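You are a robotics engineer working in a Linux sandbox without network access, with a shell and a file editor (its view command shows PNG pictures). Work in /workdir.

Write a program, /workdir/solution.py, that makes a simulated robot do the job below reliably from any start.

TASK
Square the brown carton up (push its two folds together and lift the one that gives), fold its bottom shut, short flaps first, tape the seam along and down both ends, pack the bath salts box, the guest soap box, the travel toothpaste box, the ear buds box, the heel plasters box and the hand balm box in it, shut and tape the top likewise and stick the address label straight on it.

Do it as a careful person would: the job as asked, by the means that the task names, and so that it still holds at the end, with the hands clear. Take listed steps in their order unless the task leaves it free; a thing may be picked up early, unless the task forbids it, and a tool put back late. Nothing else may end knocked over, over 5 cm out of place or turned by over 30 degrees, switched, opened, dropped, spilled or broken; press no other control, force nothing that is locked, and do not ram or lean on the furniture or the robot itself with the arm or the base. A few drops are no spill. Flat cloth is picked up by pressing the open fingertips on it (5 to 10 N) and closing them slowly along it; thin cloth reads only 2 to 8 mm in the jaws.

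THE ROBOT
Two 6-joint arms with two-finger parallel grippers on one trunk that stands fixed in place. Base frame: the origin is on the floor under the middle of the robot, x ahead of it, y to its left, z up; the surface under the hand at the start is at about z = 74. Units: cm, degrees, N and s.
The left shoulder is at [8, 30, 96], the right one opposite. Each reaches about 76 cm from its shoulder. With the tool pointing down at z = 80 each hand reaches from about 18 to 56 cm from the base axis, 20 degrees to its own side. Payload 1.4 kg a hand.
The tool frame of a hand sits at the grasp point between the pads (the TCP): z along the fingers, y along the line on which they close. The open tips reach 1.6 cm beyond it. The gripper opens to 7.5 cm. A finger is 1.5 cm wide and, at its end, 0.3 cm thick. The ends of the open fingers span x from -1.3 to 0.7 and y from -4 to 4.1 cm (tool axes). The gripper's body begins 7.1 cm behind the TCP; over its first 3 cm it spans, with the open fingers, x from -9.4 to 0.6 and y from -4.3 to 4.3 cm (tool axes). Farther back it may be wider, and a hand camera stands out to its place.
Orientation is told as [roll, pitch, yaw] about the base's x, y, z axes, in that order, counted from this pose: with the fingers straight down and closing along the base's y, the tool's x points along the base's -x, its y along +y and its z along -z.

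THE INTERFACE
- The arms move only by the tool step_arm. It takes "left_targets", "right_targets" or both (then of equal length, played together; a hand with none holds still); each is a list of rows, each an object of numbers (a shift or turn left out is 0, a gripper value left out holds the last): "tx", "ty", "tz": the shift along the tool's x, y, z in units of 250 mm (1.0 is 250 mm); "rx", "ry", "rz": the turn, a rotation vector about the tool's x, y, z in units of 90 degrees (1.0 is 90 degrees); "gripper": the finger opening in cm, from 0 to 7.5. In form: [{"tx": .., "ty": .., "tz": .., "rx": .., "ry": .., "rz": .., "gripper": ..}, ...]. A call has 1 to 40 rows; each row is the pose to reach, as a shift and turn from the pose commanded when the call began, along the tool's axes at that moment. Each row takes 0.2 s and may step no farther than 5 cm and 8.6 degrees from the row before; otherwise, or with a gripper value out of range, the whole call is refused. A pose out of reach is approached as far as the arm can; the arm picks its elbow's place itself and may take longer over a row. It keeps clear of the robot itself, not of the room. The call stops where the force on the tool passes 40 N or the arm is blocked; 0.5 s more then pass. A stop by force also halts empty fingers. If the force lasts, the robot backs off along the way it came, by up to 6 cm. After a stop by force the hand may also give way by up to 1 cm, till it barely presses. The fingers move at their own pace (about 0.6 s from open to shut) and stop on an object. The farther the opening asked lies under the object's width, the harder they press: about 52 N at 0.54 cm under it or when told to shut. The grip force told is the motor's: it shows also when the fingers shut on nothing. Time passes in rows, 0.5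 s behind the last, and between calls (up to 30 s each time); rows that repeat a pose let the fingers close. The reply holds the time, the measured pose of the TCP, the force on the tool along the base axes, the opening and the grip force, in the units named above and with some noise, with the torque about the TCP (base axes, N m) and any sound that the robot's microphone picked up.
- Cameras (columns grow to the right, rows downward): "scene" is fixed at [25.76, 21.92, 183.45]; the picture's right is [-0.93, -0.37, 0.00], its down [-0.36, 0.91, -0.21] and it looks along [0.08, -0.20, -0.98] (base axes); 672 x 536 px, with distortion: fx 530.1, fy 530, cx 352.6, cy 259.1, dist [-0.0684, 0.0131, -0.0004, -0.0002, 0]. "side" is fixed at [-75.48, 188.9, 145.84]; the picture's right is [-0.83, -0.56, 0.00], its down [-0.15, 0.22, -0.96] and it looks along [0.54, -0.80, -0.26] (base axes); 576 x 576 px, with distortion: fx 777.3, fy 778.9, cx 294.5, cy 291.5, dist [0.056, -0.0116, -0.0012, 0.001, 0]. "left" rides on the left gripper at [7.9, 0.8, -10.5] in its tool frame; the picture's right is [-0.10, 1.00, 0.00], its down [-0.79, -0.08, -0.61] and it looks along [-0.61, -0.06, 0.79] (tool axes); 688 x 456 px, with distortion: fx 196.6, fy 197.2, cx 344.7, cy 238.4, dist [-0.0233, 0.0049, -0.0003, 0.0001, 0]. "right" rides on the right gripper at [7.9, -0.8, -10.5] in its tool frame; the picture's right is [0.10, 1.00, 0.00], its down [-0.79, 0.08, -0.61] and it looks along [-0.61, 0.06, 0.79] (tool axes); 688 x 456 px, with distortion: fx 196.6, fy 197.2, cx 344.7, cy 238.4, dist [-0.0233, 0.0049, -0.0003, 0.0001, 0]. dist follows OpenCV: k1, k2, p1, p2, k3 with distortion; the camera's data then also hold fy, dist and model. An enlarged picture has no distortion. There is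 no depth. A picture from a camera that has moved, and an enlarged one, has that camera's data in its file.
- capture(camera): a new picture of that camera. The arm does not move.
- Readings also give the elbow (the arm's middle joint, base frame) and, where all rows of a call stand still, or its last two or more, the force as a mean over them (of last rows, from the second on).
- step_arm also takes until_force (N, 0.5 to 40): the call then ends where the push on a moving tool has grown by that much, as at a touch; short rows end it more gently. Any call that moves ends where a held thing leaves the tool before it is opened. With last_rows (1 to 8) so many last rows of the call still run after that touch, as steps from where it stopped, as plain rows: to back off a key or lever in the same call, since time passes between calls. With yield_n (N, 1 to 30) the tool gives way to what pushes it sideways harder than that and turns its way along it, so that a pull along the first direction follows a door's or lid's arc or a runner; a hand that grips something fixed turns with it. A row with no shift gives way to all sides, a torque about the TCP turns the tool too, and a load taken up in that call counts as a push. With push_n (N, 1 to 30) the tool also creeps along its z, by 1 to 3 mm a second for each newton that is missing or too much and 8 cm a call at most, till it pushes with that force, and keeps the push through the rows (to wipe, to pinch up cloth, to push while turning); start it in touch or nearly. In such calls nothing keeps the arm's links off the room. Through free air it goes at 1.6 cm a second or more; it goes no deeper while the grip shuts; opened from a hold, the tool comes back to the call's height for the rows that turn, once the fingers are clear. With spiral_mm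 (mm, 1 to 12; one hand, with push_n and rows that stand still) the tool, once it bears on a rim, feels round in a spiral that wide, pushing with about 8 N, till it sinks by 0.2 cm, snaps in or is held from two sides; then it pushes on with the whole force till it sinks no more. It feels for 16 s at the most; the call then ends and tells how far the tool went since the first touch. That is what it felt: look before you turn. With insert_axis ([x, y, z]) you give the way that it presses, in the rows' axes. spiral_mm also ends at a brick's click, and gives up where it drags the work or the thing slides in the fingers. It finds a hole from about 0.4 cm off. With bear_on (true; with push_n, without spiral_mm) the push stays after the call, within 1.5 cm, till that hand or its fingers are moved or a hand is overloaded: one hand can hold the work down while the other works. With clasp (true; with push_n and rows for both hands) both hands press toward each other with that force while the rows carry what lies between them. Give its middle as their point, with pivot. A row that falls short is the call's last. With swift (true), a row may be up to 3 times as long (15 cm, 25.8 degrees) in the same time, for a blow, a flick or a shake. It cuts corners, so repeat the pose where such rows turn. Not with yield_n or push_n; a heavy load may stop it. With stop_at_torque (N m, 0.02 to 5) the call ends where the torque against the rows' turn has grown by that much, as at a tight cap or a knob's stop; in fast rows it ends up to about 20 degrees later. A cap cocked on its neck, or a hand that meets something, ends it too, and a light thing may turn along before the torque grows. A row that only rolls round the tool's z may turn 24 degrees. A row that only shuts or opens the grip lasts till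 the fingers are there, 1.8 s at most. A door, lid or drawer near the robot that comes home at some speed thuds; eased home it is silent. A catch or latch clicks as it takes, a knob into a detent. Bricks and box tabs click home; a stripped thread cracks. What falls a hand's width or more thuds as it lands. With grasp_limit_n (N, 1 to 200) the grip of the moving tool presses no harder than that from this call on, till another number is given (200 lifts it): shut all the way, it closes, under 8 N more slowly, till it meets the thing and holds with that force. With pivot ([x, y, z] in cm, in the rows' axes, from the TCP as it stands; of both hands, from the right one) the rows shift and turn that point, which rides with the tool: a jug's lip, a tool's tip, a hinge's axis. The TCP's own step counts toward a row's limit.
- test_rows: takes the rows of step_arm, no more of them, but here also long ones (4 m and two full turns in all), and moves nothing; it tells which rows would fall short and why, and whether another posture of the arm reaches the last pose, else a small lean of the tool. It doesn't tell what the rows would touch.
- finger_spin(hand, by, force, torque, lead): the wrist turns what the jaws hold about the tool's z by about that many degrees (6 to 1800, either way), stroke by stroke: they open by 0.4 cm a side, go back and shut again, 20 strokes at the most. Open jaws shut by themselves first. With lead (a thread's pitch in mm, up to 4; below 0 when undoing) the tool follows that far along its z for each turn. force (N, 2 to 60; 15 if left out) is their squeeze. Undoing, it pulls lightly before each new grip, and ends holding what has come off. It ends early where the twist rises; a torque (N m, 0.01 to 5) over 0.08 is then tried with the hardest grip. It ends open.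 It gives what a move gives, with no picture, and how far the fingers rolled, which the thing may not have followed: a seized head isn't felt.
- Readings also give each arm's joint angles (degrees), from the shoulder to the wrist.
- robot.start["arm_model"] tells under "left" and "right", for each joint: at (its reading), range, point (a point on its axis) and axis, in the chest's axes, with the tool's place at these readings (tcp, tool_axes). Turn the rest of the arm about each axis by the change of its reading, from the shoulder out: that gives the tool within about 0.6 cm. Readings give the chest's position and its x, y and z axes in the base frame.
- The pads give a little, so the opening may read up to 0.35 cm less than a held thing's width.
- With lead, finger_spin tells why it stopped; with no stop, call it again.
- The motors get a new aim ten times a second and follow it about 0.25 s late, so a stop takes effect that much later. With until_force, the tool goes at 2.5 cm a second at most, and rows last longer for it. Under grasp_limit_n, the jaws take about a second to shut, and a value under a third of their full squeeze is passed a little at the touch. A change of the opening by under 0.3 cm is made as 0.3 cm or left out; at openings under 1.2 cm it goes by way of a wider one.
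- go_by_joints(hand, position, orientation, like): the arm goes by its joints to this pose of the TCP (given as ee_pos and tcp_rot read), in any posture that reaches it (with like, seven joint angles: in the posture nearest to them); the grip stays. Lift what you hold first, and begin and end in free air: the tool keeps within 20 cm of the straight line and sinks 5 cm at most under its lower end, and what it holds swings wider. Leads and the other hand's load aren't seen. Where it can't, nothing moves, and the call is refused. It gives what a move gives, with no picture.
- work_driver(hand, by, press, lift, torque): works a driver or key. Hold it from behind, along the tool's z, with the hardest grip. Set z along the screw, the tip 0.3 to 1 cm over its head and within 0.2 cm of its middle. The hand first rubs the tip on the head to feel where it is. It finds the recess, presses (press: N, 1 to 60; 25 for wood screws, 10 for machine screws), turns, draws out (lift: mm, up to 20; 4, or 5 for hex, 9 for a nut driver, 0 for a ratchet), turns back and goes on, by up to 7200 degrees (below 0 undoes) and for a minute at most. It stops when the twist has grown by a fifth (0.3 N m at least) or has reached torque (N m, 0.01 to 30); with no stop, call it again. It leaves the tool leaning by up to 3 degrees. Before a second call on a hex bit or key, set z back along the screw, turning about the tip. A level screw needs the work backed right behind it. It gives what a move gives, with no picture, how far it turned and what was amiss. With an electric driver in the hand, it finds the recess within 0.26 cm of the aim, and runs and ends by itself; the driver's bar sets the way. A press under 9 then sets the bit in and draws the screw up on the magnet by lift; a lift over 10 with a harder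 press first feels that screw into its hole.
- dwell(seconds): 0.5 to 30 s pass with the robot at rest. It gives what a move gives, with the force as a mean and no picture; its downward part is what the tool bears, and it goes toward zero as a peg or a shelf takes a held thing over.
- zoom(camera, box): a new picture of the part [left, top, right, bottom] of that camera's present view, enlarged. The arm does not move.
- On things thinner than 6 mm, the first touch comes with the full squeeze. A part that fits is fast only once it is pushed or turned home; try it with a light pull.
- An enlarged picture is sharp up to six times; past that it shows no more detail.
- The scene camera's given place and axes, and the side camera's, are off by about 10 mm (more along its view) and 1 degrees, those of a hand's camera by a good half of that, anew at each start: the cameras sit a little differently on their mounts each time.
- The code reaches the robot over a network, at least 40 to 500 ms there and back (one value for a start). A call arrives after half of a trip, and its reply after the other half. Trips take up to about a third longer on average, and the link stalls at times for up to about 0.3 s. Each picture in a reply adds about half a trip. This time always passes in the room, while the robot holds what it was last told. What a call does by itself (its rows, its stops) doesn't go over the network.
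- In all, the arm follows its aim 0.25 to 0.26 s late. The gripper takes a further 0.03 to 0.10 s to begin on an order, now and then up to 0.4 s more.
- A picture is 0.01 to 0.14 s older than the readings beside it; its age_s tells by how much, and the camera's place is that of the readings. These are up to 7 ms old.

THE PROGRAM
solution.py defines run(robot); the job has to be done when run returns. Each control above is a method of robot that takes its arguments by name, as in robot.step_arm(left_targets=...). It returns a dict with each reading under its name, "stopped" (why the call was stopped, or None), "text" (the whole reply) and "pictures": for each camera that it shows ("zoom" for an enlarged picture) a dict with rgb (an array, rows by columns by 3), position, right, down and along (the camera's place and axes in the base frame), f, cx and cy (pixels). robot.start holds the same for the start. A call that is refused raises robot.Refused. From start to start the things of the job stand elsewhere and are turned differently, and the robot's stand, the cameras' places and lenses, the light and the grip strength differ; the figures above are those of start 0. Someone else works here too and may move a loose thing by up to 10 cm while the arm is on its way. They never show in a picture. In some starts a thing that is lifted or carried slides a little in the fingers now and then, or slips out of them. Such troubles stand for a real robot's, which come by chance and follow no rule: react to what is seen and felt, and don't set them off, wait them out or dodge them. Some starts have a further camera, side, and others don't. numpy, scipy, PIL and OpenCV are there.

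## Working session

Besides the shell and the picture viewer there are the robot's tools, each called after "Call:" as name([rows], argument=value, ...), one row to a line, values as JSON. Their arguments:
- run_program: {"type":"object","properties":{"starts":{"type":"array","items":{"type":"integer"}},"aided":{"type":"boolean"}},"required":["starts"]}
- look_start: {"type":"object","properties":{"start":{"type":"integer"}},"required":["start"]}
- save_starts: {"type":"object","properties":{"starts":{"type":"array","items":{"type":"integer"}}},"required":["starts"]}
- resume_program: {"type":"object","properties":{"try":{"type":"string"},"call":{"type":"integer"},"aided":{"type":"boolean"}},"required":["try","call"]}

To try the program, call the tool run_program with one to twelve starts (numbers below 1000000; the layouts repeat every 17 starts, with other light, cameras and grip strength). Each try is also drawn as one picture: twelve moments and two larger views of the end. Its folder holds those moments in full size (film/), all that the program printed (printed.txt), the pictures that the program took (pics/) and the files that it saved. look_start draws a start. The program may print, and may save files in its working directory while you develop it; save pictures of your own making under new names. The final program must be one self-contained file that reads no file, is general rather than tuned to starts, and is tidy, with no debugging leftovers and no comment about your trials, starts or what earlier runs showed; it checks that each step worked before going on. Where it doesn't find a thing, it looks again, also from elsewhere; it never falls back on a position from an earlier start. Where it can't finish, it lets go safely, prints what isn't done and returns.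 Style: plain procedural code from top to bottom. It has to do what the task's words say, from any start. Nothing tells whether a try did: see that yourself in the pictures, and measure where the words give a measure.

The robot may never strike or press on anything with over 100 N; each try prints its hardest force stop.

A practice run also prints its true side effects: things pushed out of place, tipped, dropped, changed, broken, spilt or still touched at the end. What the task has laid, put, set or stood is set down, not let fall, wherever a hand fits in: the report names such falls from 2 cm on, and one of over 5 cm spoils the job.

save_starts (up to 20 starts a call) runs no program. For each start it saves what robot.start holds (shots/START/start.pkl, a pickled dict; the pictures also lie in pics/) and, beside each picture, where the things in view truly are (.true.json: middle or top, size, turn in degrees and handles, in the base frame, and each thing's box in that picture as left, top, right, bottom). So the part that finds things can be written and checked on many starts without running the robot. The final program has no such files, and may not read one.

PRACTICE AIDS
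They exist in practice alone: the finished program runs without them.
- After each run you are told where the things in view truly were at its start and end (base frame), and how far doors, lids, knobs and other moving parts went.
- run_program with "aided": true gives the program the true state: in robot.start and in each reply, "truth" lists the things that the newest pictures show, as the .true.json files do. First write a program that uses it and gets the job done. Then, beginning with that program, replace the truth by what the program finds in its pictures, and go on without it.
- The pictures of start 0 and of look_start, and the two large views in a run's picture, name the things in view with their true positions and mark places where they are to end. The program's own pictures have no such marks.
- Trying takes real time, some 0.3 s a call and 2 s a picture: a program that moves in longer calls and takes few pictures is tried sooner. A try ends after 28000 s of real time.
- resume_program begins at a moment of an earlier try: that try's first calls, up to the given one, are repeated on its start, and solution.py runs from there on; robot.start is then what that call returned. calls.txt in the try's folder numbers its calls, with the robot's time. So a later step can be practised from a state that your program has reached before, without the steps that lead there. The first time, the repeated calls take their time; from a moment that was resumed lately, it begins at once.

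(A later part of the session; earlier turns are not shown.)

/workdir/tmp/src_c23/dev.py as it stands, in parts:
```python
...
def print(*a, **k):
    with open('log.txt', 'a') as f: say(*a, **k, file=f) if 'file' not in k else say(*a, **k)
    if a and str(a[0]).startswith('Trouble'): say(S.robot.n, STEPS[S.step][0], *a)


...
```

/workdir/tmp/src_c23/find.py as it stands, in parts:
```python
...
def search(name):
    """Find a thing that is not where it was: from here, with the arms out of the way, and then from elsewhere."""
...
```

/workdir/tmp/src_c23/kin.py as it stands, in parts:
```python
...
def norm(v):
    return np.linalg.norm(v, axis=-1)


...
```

View /workdir/tmp/a.png

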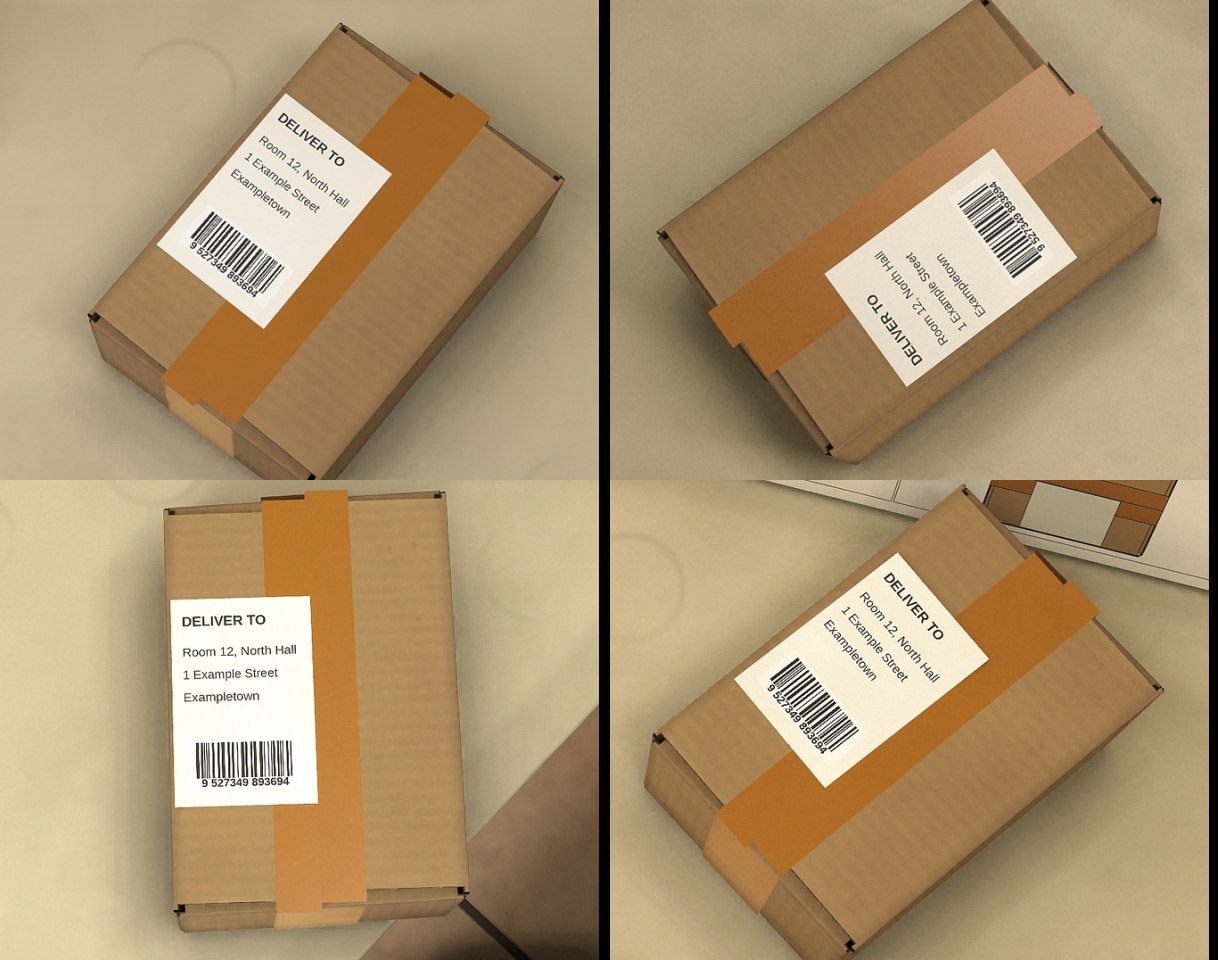

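```bash
cd /workdir; grep -h "at box" runs/132_*/log.txt | python3 -c "
import sys,re,numpy as np
for l in sys.stdin:
    v=np.array([float(x) for x in re.search(r'\[(.*?)\]',l)[1].split()]); s=float(re.search(r'\]\) (\S+)',l)[1])
    if np.linalg.norm(v)>0.6 or s<5: print(l.strip()[:170])
"; awk '/checkpoint 18/,/checkpoint 19/' runs/132_start149/log.txt | grep -v "SEEN\|in hand\|INHAND" | cut -c1-210; for s in 209 139 134; do grep -B3 "TROUBLE" runs/132_start$s/log.txt | cut -c1-230; done
```

```text
161 at box [-0.1 -0.3 -0.6] (hd 37 lean 42 q [16. -9. -7.]) 26.8 [0.5 0.4 2.8] trave 0.2,-0.2,0
588 at box [-0.3 -0.  -0.7] (hd -19 lean 42 q [11. -2.  0.]) 36.6 [-2.1  0.5  3.4] trave -0.2,-0.1,-0
572 at box [0.3 0.1 0.6] (hd 4 lean 24 q [11.  1. -3.]) 64.7 [-0.6  0.3  2.1] guest -0.0,0.6,0
607 at box [ 0.4 -0.1  0.6] (hd 4 lean 30 q [  1.  -7. -17.]) 55.4 [-0.6 -0.6  2.3] bath  0.0,0.4,-0
567 at box [0.5 0.1 0.4] (hd -53 lean 48 q [25. 33. 35.]) 20.1 [-9.3  0.8  1.1] trave -0.1,-0.1,1
614 at box [-0.7 -0.5 -0.2] (hd -100 lean 18 q [ 35.   6. -22.]) 40.7 [ 1.1 -0.7  2.5] bath  0.2,0.2,-3
674 at box [-0.3 -0.1 -0.6] (hd -3 lean 24 q [33.  0.  1.]) 34.2 [ 0.4 -1.6  2.3] ear b 1.8,-0.2,-0
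DONE fold the long top flaps cpu 5 == checkpoint 18 at call 814 t=1993.2
819 TRACK true [49.1 -8.3 79.2] hd -27 up [-0. -0.  1.] th 88 bb=90 bt=53 ft=31 lt=88 rt=88 | prior (0.1,0.0,0.0) hd 0.1 sh 0 lt-10 | seen (0.1,0.1,0.0) hd 0.1 sh 0 lt-10 0.85
  [call 829 step_arm: stopped in row 4 (right hand): the held thing left the tool; the comma F [1.2, 0.0, 0.8] [-0.6, -0.1, -0.2]]
829 TROUBLE Trouble('a move was stopped') @ tape_seam:2410 > go:680 > move:321 > play:347  th=88.2 bt=53 ft=31 lt=88 [52.4, -1.3, 79.2] -27.0 90
Trouble: a move was stopped
837 TRACK true [49.1 -8.3 79.2] hd -27 up [-0. -0.  1.] th 88 bb=90 bt=53 ft=31 lt=88 rt=88 | prior (0.1,0.1,0.0) hd 0.1 sh 0 lt-10 | seen (0.1,0.1,0.0) hd 0.1 sh 1 lt-10 0.77
846 TRACK true [49.1 -8.3 79.2] hd -27 up [-0. -0.  1.] th 88 bb=90 bt=53 lt=88 rt=88 | prior (0.1,0.1,0.0) hd 0.2 sh 1 lt-10 | seen (0.1,0.1,0.0) hd 0.1 sh 1 lt-10 0.77
861 TRACK true [49.1 -8.3 79.2] hd -27 up [ 0. -0.  1.] th 88 bt=53 ft=31 lt=88 rt=88 | prior (0.1,0.1,-0.0) hd 0.0 sh 1 lt-10 | seen (0.1,0.2,-0.0) hd 0.2 sh 1 lt-10 0.64
868 HELD  th=88.2 bt=90 ft=90 lb=90 lt=90 [52.4, -1.3, 79.2] -27.0 90 drift -0.6 z 0.5 roll 0.08
  [call 871 heard: rip, snap, rip]
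871 press roller [-12.    0.3  -5. ] b=9 C [52.4, -1.3, 79.2] -27.0
873 above roller [-9.2  0.2  0.9] b=9 C [52.4, -1.3, 79.2] -27.0
874 landed roller [-9.8 -0.3  0.1] b=10 C [52.4, -1.3, 79.2] -27.0
875 laid roller [-8.   0.  -0.1] b=11 C [52.4, -1.3, 79.2] -27.0 8
  [call 876 heard: snap]
876 laid roller [-0.5  0.1 -0.2] b=12 C [52.4, -1.3, 79.2] -27.0 10
881 laid roller [ 8.8  0.7 -0.4] b=31 C [52.4, -1.3, 79.2] -27.0 12
881 hold 3.6
  [call 887 heard: rip, rip]
887 laid roller [11.7  0.4 -4. ] b=59 C [52.4, -1.3, 79.2] -27.0 9
888 laid roller [11.6  0.4 -5.8] b=57 C [52.4, -1.3, 79.2] -27.0 9
  [call 889 heard: snap]
889 cut roller [12.1 -0.2 -5.9] b=28 C [52.4, -1.3, 79.2] -27.0
903 TRACK true [49.1 -8.3 79.2] hd -27 up [-0. -0.  1.] th 88 bb=90 bt=53 ft=53 lt=88 rt=88 | prior (0.2,0.1,-0.0) hd 0.2 sh 1 bt+37 ft+37 | seen (0.1,0.2,-0.0) hd -0.1 sh 1 bt+37 ft+37 0.63
904 brighter [ -3.   -4.5  -6.  -13.8  -2.7] redder [ 0.  -0.1  0.  -1.5 -0.1]
904 TROUBLE Trouble('the tape does not cover the seam') @ tape_seam:2427 > require:190  th=88.2 bb=90 bt=53 ft=53 lt=88 rt=88 [52.4, -1.3, 79.2] -27.0 90
Trouble: the tape does not cover the seam
910 TRACK true [49.1 -8.3 79.2] hd -27 up [-0. -0.  1.] th 88 bb=90 bt=53 ft=53 lt=88 rt=88 | prior (0.1,0.2,-0.0) hd -0.1 sh 1 bt+37 ft+37 | seen (0.1,0.2,-0.0) hd -0.1 sh 1 bt+37 ft+37 0.63
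916 TRACK true [49.1 -8.3 79.2] hd -27 up [-0. -0.  1.] th 88 bb=90 bt=53 ft=53 lt=88 rt=88 | prior (0.1,0.2,-0.0) hd -0.1 sh 1 bt+37 ft+37 | seen (0.1,0.2,-0.0) hd 0.2 sh 1  0.86
931 TRACK true [49.1 -8.3 79.2] hd -27 up [ 0. -0.  1.] th 88 bt=53 ft=53 lt=88 rt=88 | prior (0.1,0.2,-0.0) hd 0.1 sh 1  | seen (0.1,0.2,-0.0) hd -0.0 sh 1  0.72
938 HELD  th=88.2 bt=90 ft=90 lb=90 lt=90 [52.4, -1.3, 79.2] -27.0 90 drift -0.2 z 0.6 roll 0.10
  [call 941 heard: rip, snap, rip]
941 press roller [-12.2   0.   -4.8] b=9 C [52.4, -1.3, 79.2] -27.0
  [call 942 heard: rip]
943 above roller [-9.2  0.2  0.9] b=9 C [52.4, -1.3, 79.2] -27.0
  [call 944 heard: rip]
944 landed roller [-9.6 -0.   0.3] b=10 C [52.4, -1.3, 79.2] -27.0
  [call 945 heard: rip]
945 laid roller [-8.3 -0.   0.1] b=11 C [52.4, -1.3, 79.2] -27.0 8
  [call 946 heard: rip, rip]
946 laid roller [-0.3 -0.   0. ] b=12 C [52.4, -1.3, 79.2] -27.0 8
  [call 951 heard: rip, rip, rip, rip, rip]
951 laid roller [8.8 0.1 0. ] b=31 C [52.4, -1.3, 79.2] -27.0 8
951 hold 3.7
  [call 957 heard: rip]
957 laid roller [11.8  0.4 -4.1] b=58 C [52.4, -1.3, 79.2] -27.0 7
  [call 958 heard: rip]
958 laid roller [11.8  0.4 -5.8] b=56 C [52.4, -1.3, 79.2] -27.0 7
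  [call 959 heard: snap, rip, snap]
959 cut roller [12.1 -0.3 -5.7] b=28 C [52.4, -1.3, 79.2] -27.0
973 TRACK true [49.1 -8.3 79.2] hd -27 up [-0. -0.  1.] th 88 bb=90 bt=90 ft=90 lt=90 rt=90 | prior (0.1,0.1,-0.0) hd 0.0 sh 1  | seen (0.0,0.2,-0.0) hd 0.1 sh 0  0.72
974 brighter [-2.2 -1.3 -0.8  0.1  1.5] redder [1.9 1.7 1.3 0.9 0.4]
978 brighter [-3.1 -3.4 -3.1] redder [2.3 2.2 2.2]
984 brighter [-0.5 -0.2 -0.2] redder [1.1 1.  1. ]
DONE tape the top cpu 11 == checkpoint 19 at call 984 t=2395.4
573 at box [ 0.  -0.1 -0.1] (hd 0 lean 24 q [38. 17. 46.]) 50.1 [-0.1  1.   1.9] trave -0.1,0.3,0
574 gap 3.3 3.4 [0.1 0.1 0.3]
  [call 576 step_arm: stopped in row 6 (right hand): the held thing left the tool; the comma F [-0.7, -0.9, -0.2] [-1.3, -1.4, -0.6]]
576 TROUBLE Trouble('a move was stopped') @ pack_box:2735 > put_in_slot:2680 > go:680 > move:321 > play:347  th=87.4 fb=90 lb=90 lt=8 [50.2, -11.4, 79.2] -65.0 90
--
671 at box [-0.1 -0.1 -0.3] (hd -40 lean 12 q [ 68.  11. -83.]) 19.5 [1.8 0.6 1.3] bath  -0.0,0.2,0
672 gap 5.1 5.2 [-0.  -0.   0.1]
  [call 673 step_arm: stopped in row 4 (right hand): the held thing left the tool; the comma F [1.4, 0.2, 0.8] [6.3, 9.4, -1.2]]
673 TROUBLE Trouble('a move was stopped') @ pack_box:2733 > take_box:2551 > lift:702 > move:321 > play:347  th=87.4 bb=90 fb=90 lb=90 lt=8 [49.8, -11.2, 79.2] -65.0 90
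Trouble: a move was stopped
  [call 675 step_arm: stopped in row 1 (right hand): the held thing left the tool; the comma F [0.8, 1.0, 0.3] [1.6, 2.3, 0.5]]
675 TROUBLE Trouble('a move was stopped') @ put_back:2972 > set_box_down:2623 > go:680 > move:321 > play:347  th=87.4 bb=90 fb=90 lb=90 lt=8 [49.8, -11.2, 79.2] -65.0 90
--
790 left th=87.4 lt=56 [50.0, -11.2, 79.2] -66.0 90
791 backing 3.1 (hd -62 lean 72 q [-65.  30. -53.])
  [call 793 step_arm: stopped in row 4 (left hand): the held thing left the tool; the comman F [-5.2, 8.0, -3.2] [1.4, 0.5, 0.0]]
793 TROUBLE Trouble('a move was stopped') @ shut_short_top_flaps:2935 > fold_short_flaps:1788 > break_short_flaps:1652 > go:680 > move:321 > play:347  th=87.4 lt=31 rt=1 [50.5, -11.4, 79.2] -68.0 90
525 at box [-0.1  0.  -0.2] (hd 0 lean 36 q [21. 26. 40.]) 61.8 [-0.4  1.1  2.4] trave -0.0,0.5,0
526 gap 3.3 3.4 [0.  0.2 0.1]
  [call 528 step_arm: stopped in row 5 (right hand): the held thing left the tool; the comma F [0.4, -0.3, 0.1] [1.8, 3.7, 0.4]]
528 TROUBLE Trouble('a move was stopped') @ pack_box:2735 > put_in_slot:2680 > go:680 > move:321 > play:347  th=87.4 bb=90 fb=90 lb=90 lt=12 [50.3, -11.5, 79.2] -64.0 90
143 drag left 1.9 (hd 0 lean 0 q [ 54.  -0. -17.])
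144 drag right 2.6 (hd 0 lean 0 q [44.  0. 24.])
148 TRACK true [43.   0.4 74.6] hd -93 up [-0. -1.  0.] th 2  | prior (-0.0,0.3,0.2) hd -0.1 sh 2  | seen (0.0,0.2,0.0) hd 0.2 sh 0  0.94
149 TROUBLE Trouble('a place is out of reach') @ square_up:1945 > drag_flat:1847 > lift:702 > move:306 > require:190  th=2.0  [47.2, 1.2, 74.2] -92.0 0
```

```bash
cd /workdir; wc -l src/*.py; cat src/shapes.py
```

```text
   326 src/dev.py
   423 src/find.py
   299 src/fold.py
   152 src/job.py
   172 src/kin.py
    78 src/label.py
   220 src/motion.py
   360 src/pack.py
   189 src/plan.py
   332 src/see.py
   159 src/shapes.py
   161 src/square.py
   290 src/tape.py
   183 src/turn.py
  3344 total


# ---------------------------------------------------------------- shapes and clearance

# Balls (x, y, z, radius) in the tool frame that cover a finger, y from its inner face, and the rest of the hand.
FINGER = np.array([
    (0.25, 0.15, 1.3, 0.3), (-0.6, 0.15, 1.3, 0.3), (0.2, 0.3, 0.2, 0.4), (-0.7, 0.3, 0.2, 0.4), (-1.6, 0.3, 0.2, 0.4),
    (0.1, 0.5, -1.2, 0.5), (-1.3, 0.5, -1.2, 0.5), (-2.7, 0.5, -1.2, 0.5), (-0.1, 0.8, -2.7, 0.75),
    (-2.0, 0.8, -2.7, 0.75), (-3.8, 0.8, -2.7, 0.75), (-0.3, 1.2, -4.3, 1.0), (-2.6, 1.2, -4.3, 1.0),
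    (-4.9, 1.2, -4.3, 1.0), (-0.4, 1.7, -6.2, 1.1), (-2.5, 1.7, -6.2, 1.1), (-4.6, 1.7, -6.2, 1.1),
    (-6.6, 1.7, -6.0, 1.1), (-8.6, 1.7, -6.5, 1.1)])
PALM = np.array(
    [(x, y, -8.3, 1.3) for x in (-8.3, -5.7, -3.1, -0.5) for y in (-3.3, -1.1, 1.1, 3.3)]
    + [(-4.4, 0, -11.5, 3.0), (-4.4, 0, -14.5, 3.0), (-8.2, 0, -10.4, 1.8), (-4.4, 0, -17.0, 3.6)]
    + [(x, 0, -12.6, 0.8) for x in (-0.5, 1.0, 2.5, 4.0, 5.5, 7.0)] + [(8.5, 0, -12.1, 2.0)])
TIP = vec(-0.2, 0, 1.6)


def moved(balls, pose):
    centres = pose[0][..., None, :] + balls[:, :3] @ transposed(pose[1])
    return np.concatenate([centres, np.broadcast_to(balls[:, 3:], centres.shape[:-1] + (1,))], -1)


def hand_balls(opening, behind=9.0):
    """Balls of the hand in its own frame, with only those of the fingers that lie behind a given z."""
    finger = FINGER[FINGER[:, 2] < behind] + (0, opening / 2, 0, 0)
    return np.vstack([finger, finger * (1, -1, 1, 1), PALM])


def arm_balls(hand, q):
    (shoulder, elbow, bend, wrist, centre, _), _ = arm_chain(hand, q)
    motor = centre + 6.5 * turn(Z, q[..., 0]) @ turn(Y, q[..., 1:4].sum(-1) - 180) @ X
    links = ((0.8 * shoulder + 0.2 * elbow, elbow, 4, 4.5), (elbow, bend, 1, 6.0), (elbow, elbow, 1, 7.5),
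             (bend, wrist, 5, 4.2), (wrist, centre, 2, 3.9), (wrist, motor, 2, 3.1), (centre, motor, 2, 3.1))
    centres = np.stack([a + (b - a) * (k + 1) / n for a, b, n, _ in links for k in range(n)], -2)
    radii = np.array([[r] for _, _, n, r in links for _ in range(n)])
    return np.concatenate([centres, np.broadcast_to(radii, centres.shape[:-1] + (1,))], -1)


def body_balls(hand, pose, local):
    """Balls of the whole arm, from those that ride with its tool."""
    return np.concatenate([moved(local, pose), arm_balls(hand, joints_at(hand, pose))], -2)


def block(centre, half, R=np.eye(3)):
    return np.asarray(centre, float), R, np.asarray(half, float)


def blocks_at(pose, blocks):
    return [(*compose(pose, one), one[2]) for one in blocks]


def clearance(balls, blocks):
    """The least distance between some balls and some blocks."""
    least = np.full(balls.shape[:-2], 99.0)
    points = balls[..., :3].reshape(-1, 3)
    low, high = points.min(0, initial=999), points.max(0, initial=-999)
    for centre, R, half in blocks:
        if (abs(centre - (low + high) / 2) < abs(R) @ half + (high - low) / 2 + 9).all():
            x, y, z = abs(R.T @ (points - centre).T) - half[:, None]
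            outside = np.sqrt(np.maximum(x, 0) ** 2 + np.maximum(y, 0) ** 2 + np.maximum(z, 0) ** 2)
            distance = outside + np.minimum(np.maximum(x, np.maximum(y, z)), 0)
            least = np.minimum(least, (distance.reshape(balls.shape[:-1]) - balls[..., 3]).min(-1))
    return least


def apart(a, b):
    """The least distance between some balls and one set of others."""
    least, p = np.full(a.shape[:-2], 99.0), a[..., :3]
    for some in np.array_split(b, 1 + len(b) * a.size // 8000000):
        squares = (p * p).sum(-1)[..., None] + (some[:, :3] ** 2).sum(-1) - 2 * p @ some[:, :3].T
        least = np.minimum(least, (np.sqrt(np.maximum(squares, 0)) - a[..., 3:] - some[:, 3]).min((-1, -2), initial=99))
    return least


TABLE_TOP = block((70, 0, TABLE - 5), (55, 90, 5))
STAND = block((0, 0, 86.3), (18.5, 42.5, 3.2))
MAST = block((-2.5, 0, 125), (4, 4, 40))

# The carton's frame: x to its right wall, y to its front wall, z to its top. Its shear is 90 when square.
WALL = 0.35
LONG, WIDE, HIGH = 11.35, 7.85, 5.05
FLAP = 7.55
SHORT_FACES, LONG_FACES = ("left", "right"), ("back", "front")
ENDS = {"top": 1.0, "bottom": -1.0}


def wall_frame(face, shear=90.0):
    """A wall's middle and its outward normal in the carton's frame."""
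    c, s = cos_sin(shear)
    sign = 1.0 if face in ("right", "front") else -1.0
    inner, out = ((LONG - WALL) * X, np.array([s, c, 0])) if face in SHORT_FACES else ((WIDE - WALL) * np.array([-c, s, 0]), Y)
    return sign * (inner + WALL / 2 * out), sign * out


def flap_frame(face, end, angle, shear=90.0):
    """A flap's pose in the carton's frame: x along its hinge, y to its free edge, z out of its outer face."""
    middle, out = wall_frame(face, shear)
    up = ENDS[end] * Z
    c, s = cos_sin(vec(angle))
    edge, normal = c * up - s * out, c * out + s * up
    return middle + up * (HIGH - WALL * (face in SHORT_FACES)), axes_of(np.cross(edge, normal), edge, normal)


def flap_block(face, end, angle, shear=90.0):
    hinge, axes = flap_frame(face, end, angle, shear)
    return block(hinge + axes[:, 1] * FLAP / 2, (7.2 if face in SHORT_FACES else 10.7, FLAP / 2, WALL / 2), axes)


def carton_parts(flaps, shear=90.0):
    """Blocks of the walls and of each flap; flaps maps (face, end) to an angle from the wall's line."""
    parts = {"walls": []}
    for face in SHORT_FACES + LONG_FACES:
        middle, out = wall_frame(face, shear)
        half = (WIDE - WALL, HIGH - WALL, WALL / 2) if face in SHORT_FACES else (LONG - WALL, HIGH, WALL / 2)
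        parts["walls"].append(block(middle, half, axes_of(np.cross(Z, out), Z, out)))
        for end in ENDS:
            parts[face, end] = [flap_block(face, end, flaps.get((face, end), 0.0), shear)]
    return parts


CARTON_PARTS = tuple(carton_parts({}))


def note_carton(pose, shear=None):
    S.pose["carton"], S.shear = pose[:2], shear or S.shear
    for name, blocks in carton_parts(S.flaps, S.shear).items():
        S.blocks[name] = blocks_at(pose, blocks)


def carton_state():
    return S.pose["carton"], S.shear, dict(S.flaps)


def suppose(state):
    pose, shear, S.flaps = state
    note_carton(pose, shear)


def supposing(pose, judge, flaps={}):
    """What a function gives if the carton stands square at this pose, with some flaps at other angles."""
    before = carton_state()
    suppose((pose, 90.0, {**S.flaps, **flaps}))
    try:
        return judge()
    finally:
        suppose(before)


def on_table(pose, blocks):
    """The pose at the height where these blocks of it rest on the table."""
    places, axes, halves = map(np.array, zip(*blocks))
    return shifted(pose, (TABLE - (point_of(pose, places)[:, 2] - (abs(pose[1][2] @ axes) * halves).sum(1)).min()) * Z)


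def standing(x, y, heading, end):
    """The carton's pose when it stands with this end up: on its open top flaps, or on its shut bottom."""
    along, top = toward(heading), ENDS[end] * Z
    return vec(x, y, TABLE + HIGH + (WALL / 2 if end == "top" else FLAP)), axes_of(along, np.cross(top, along), top)
```

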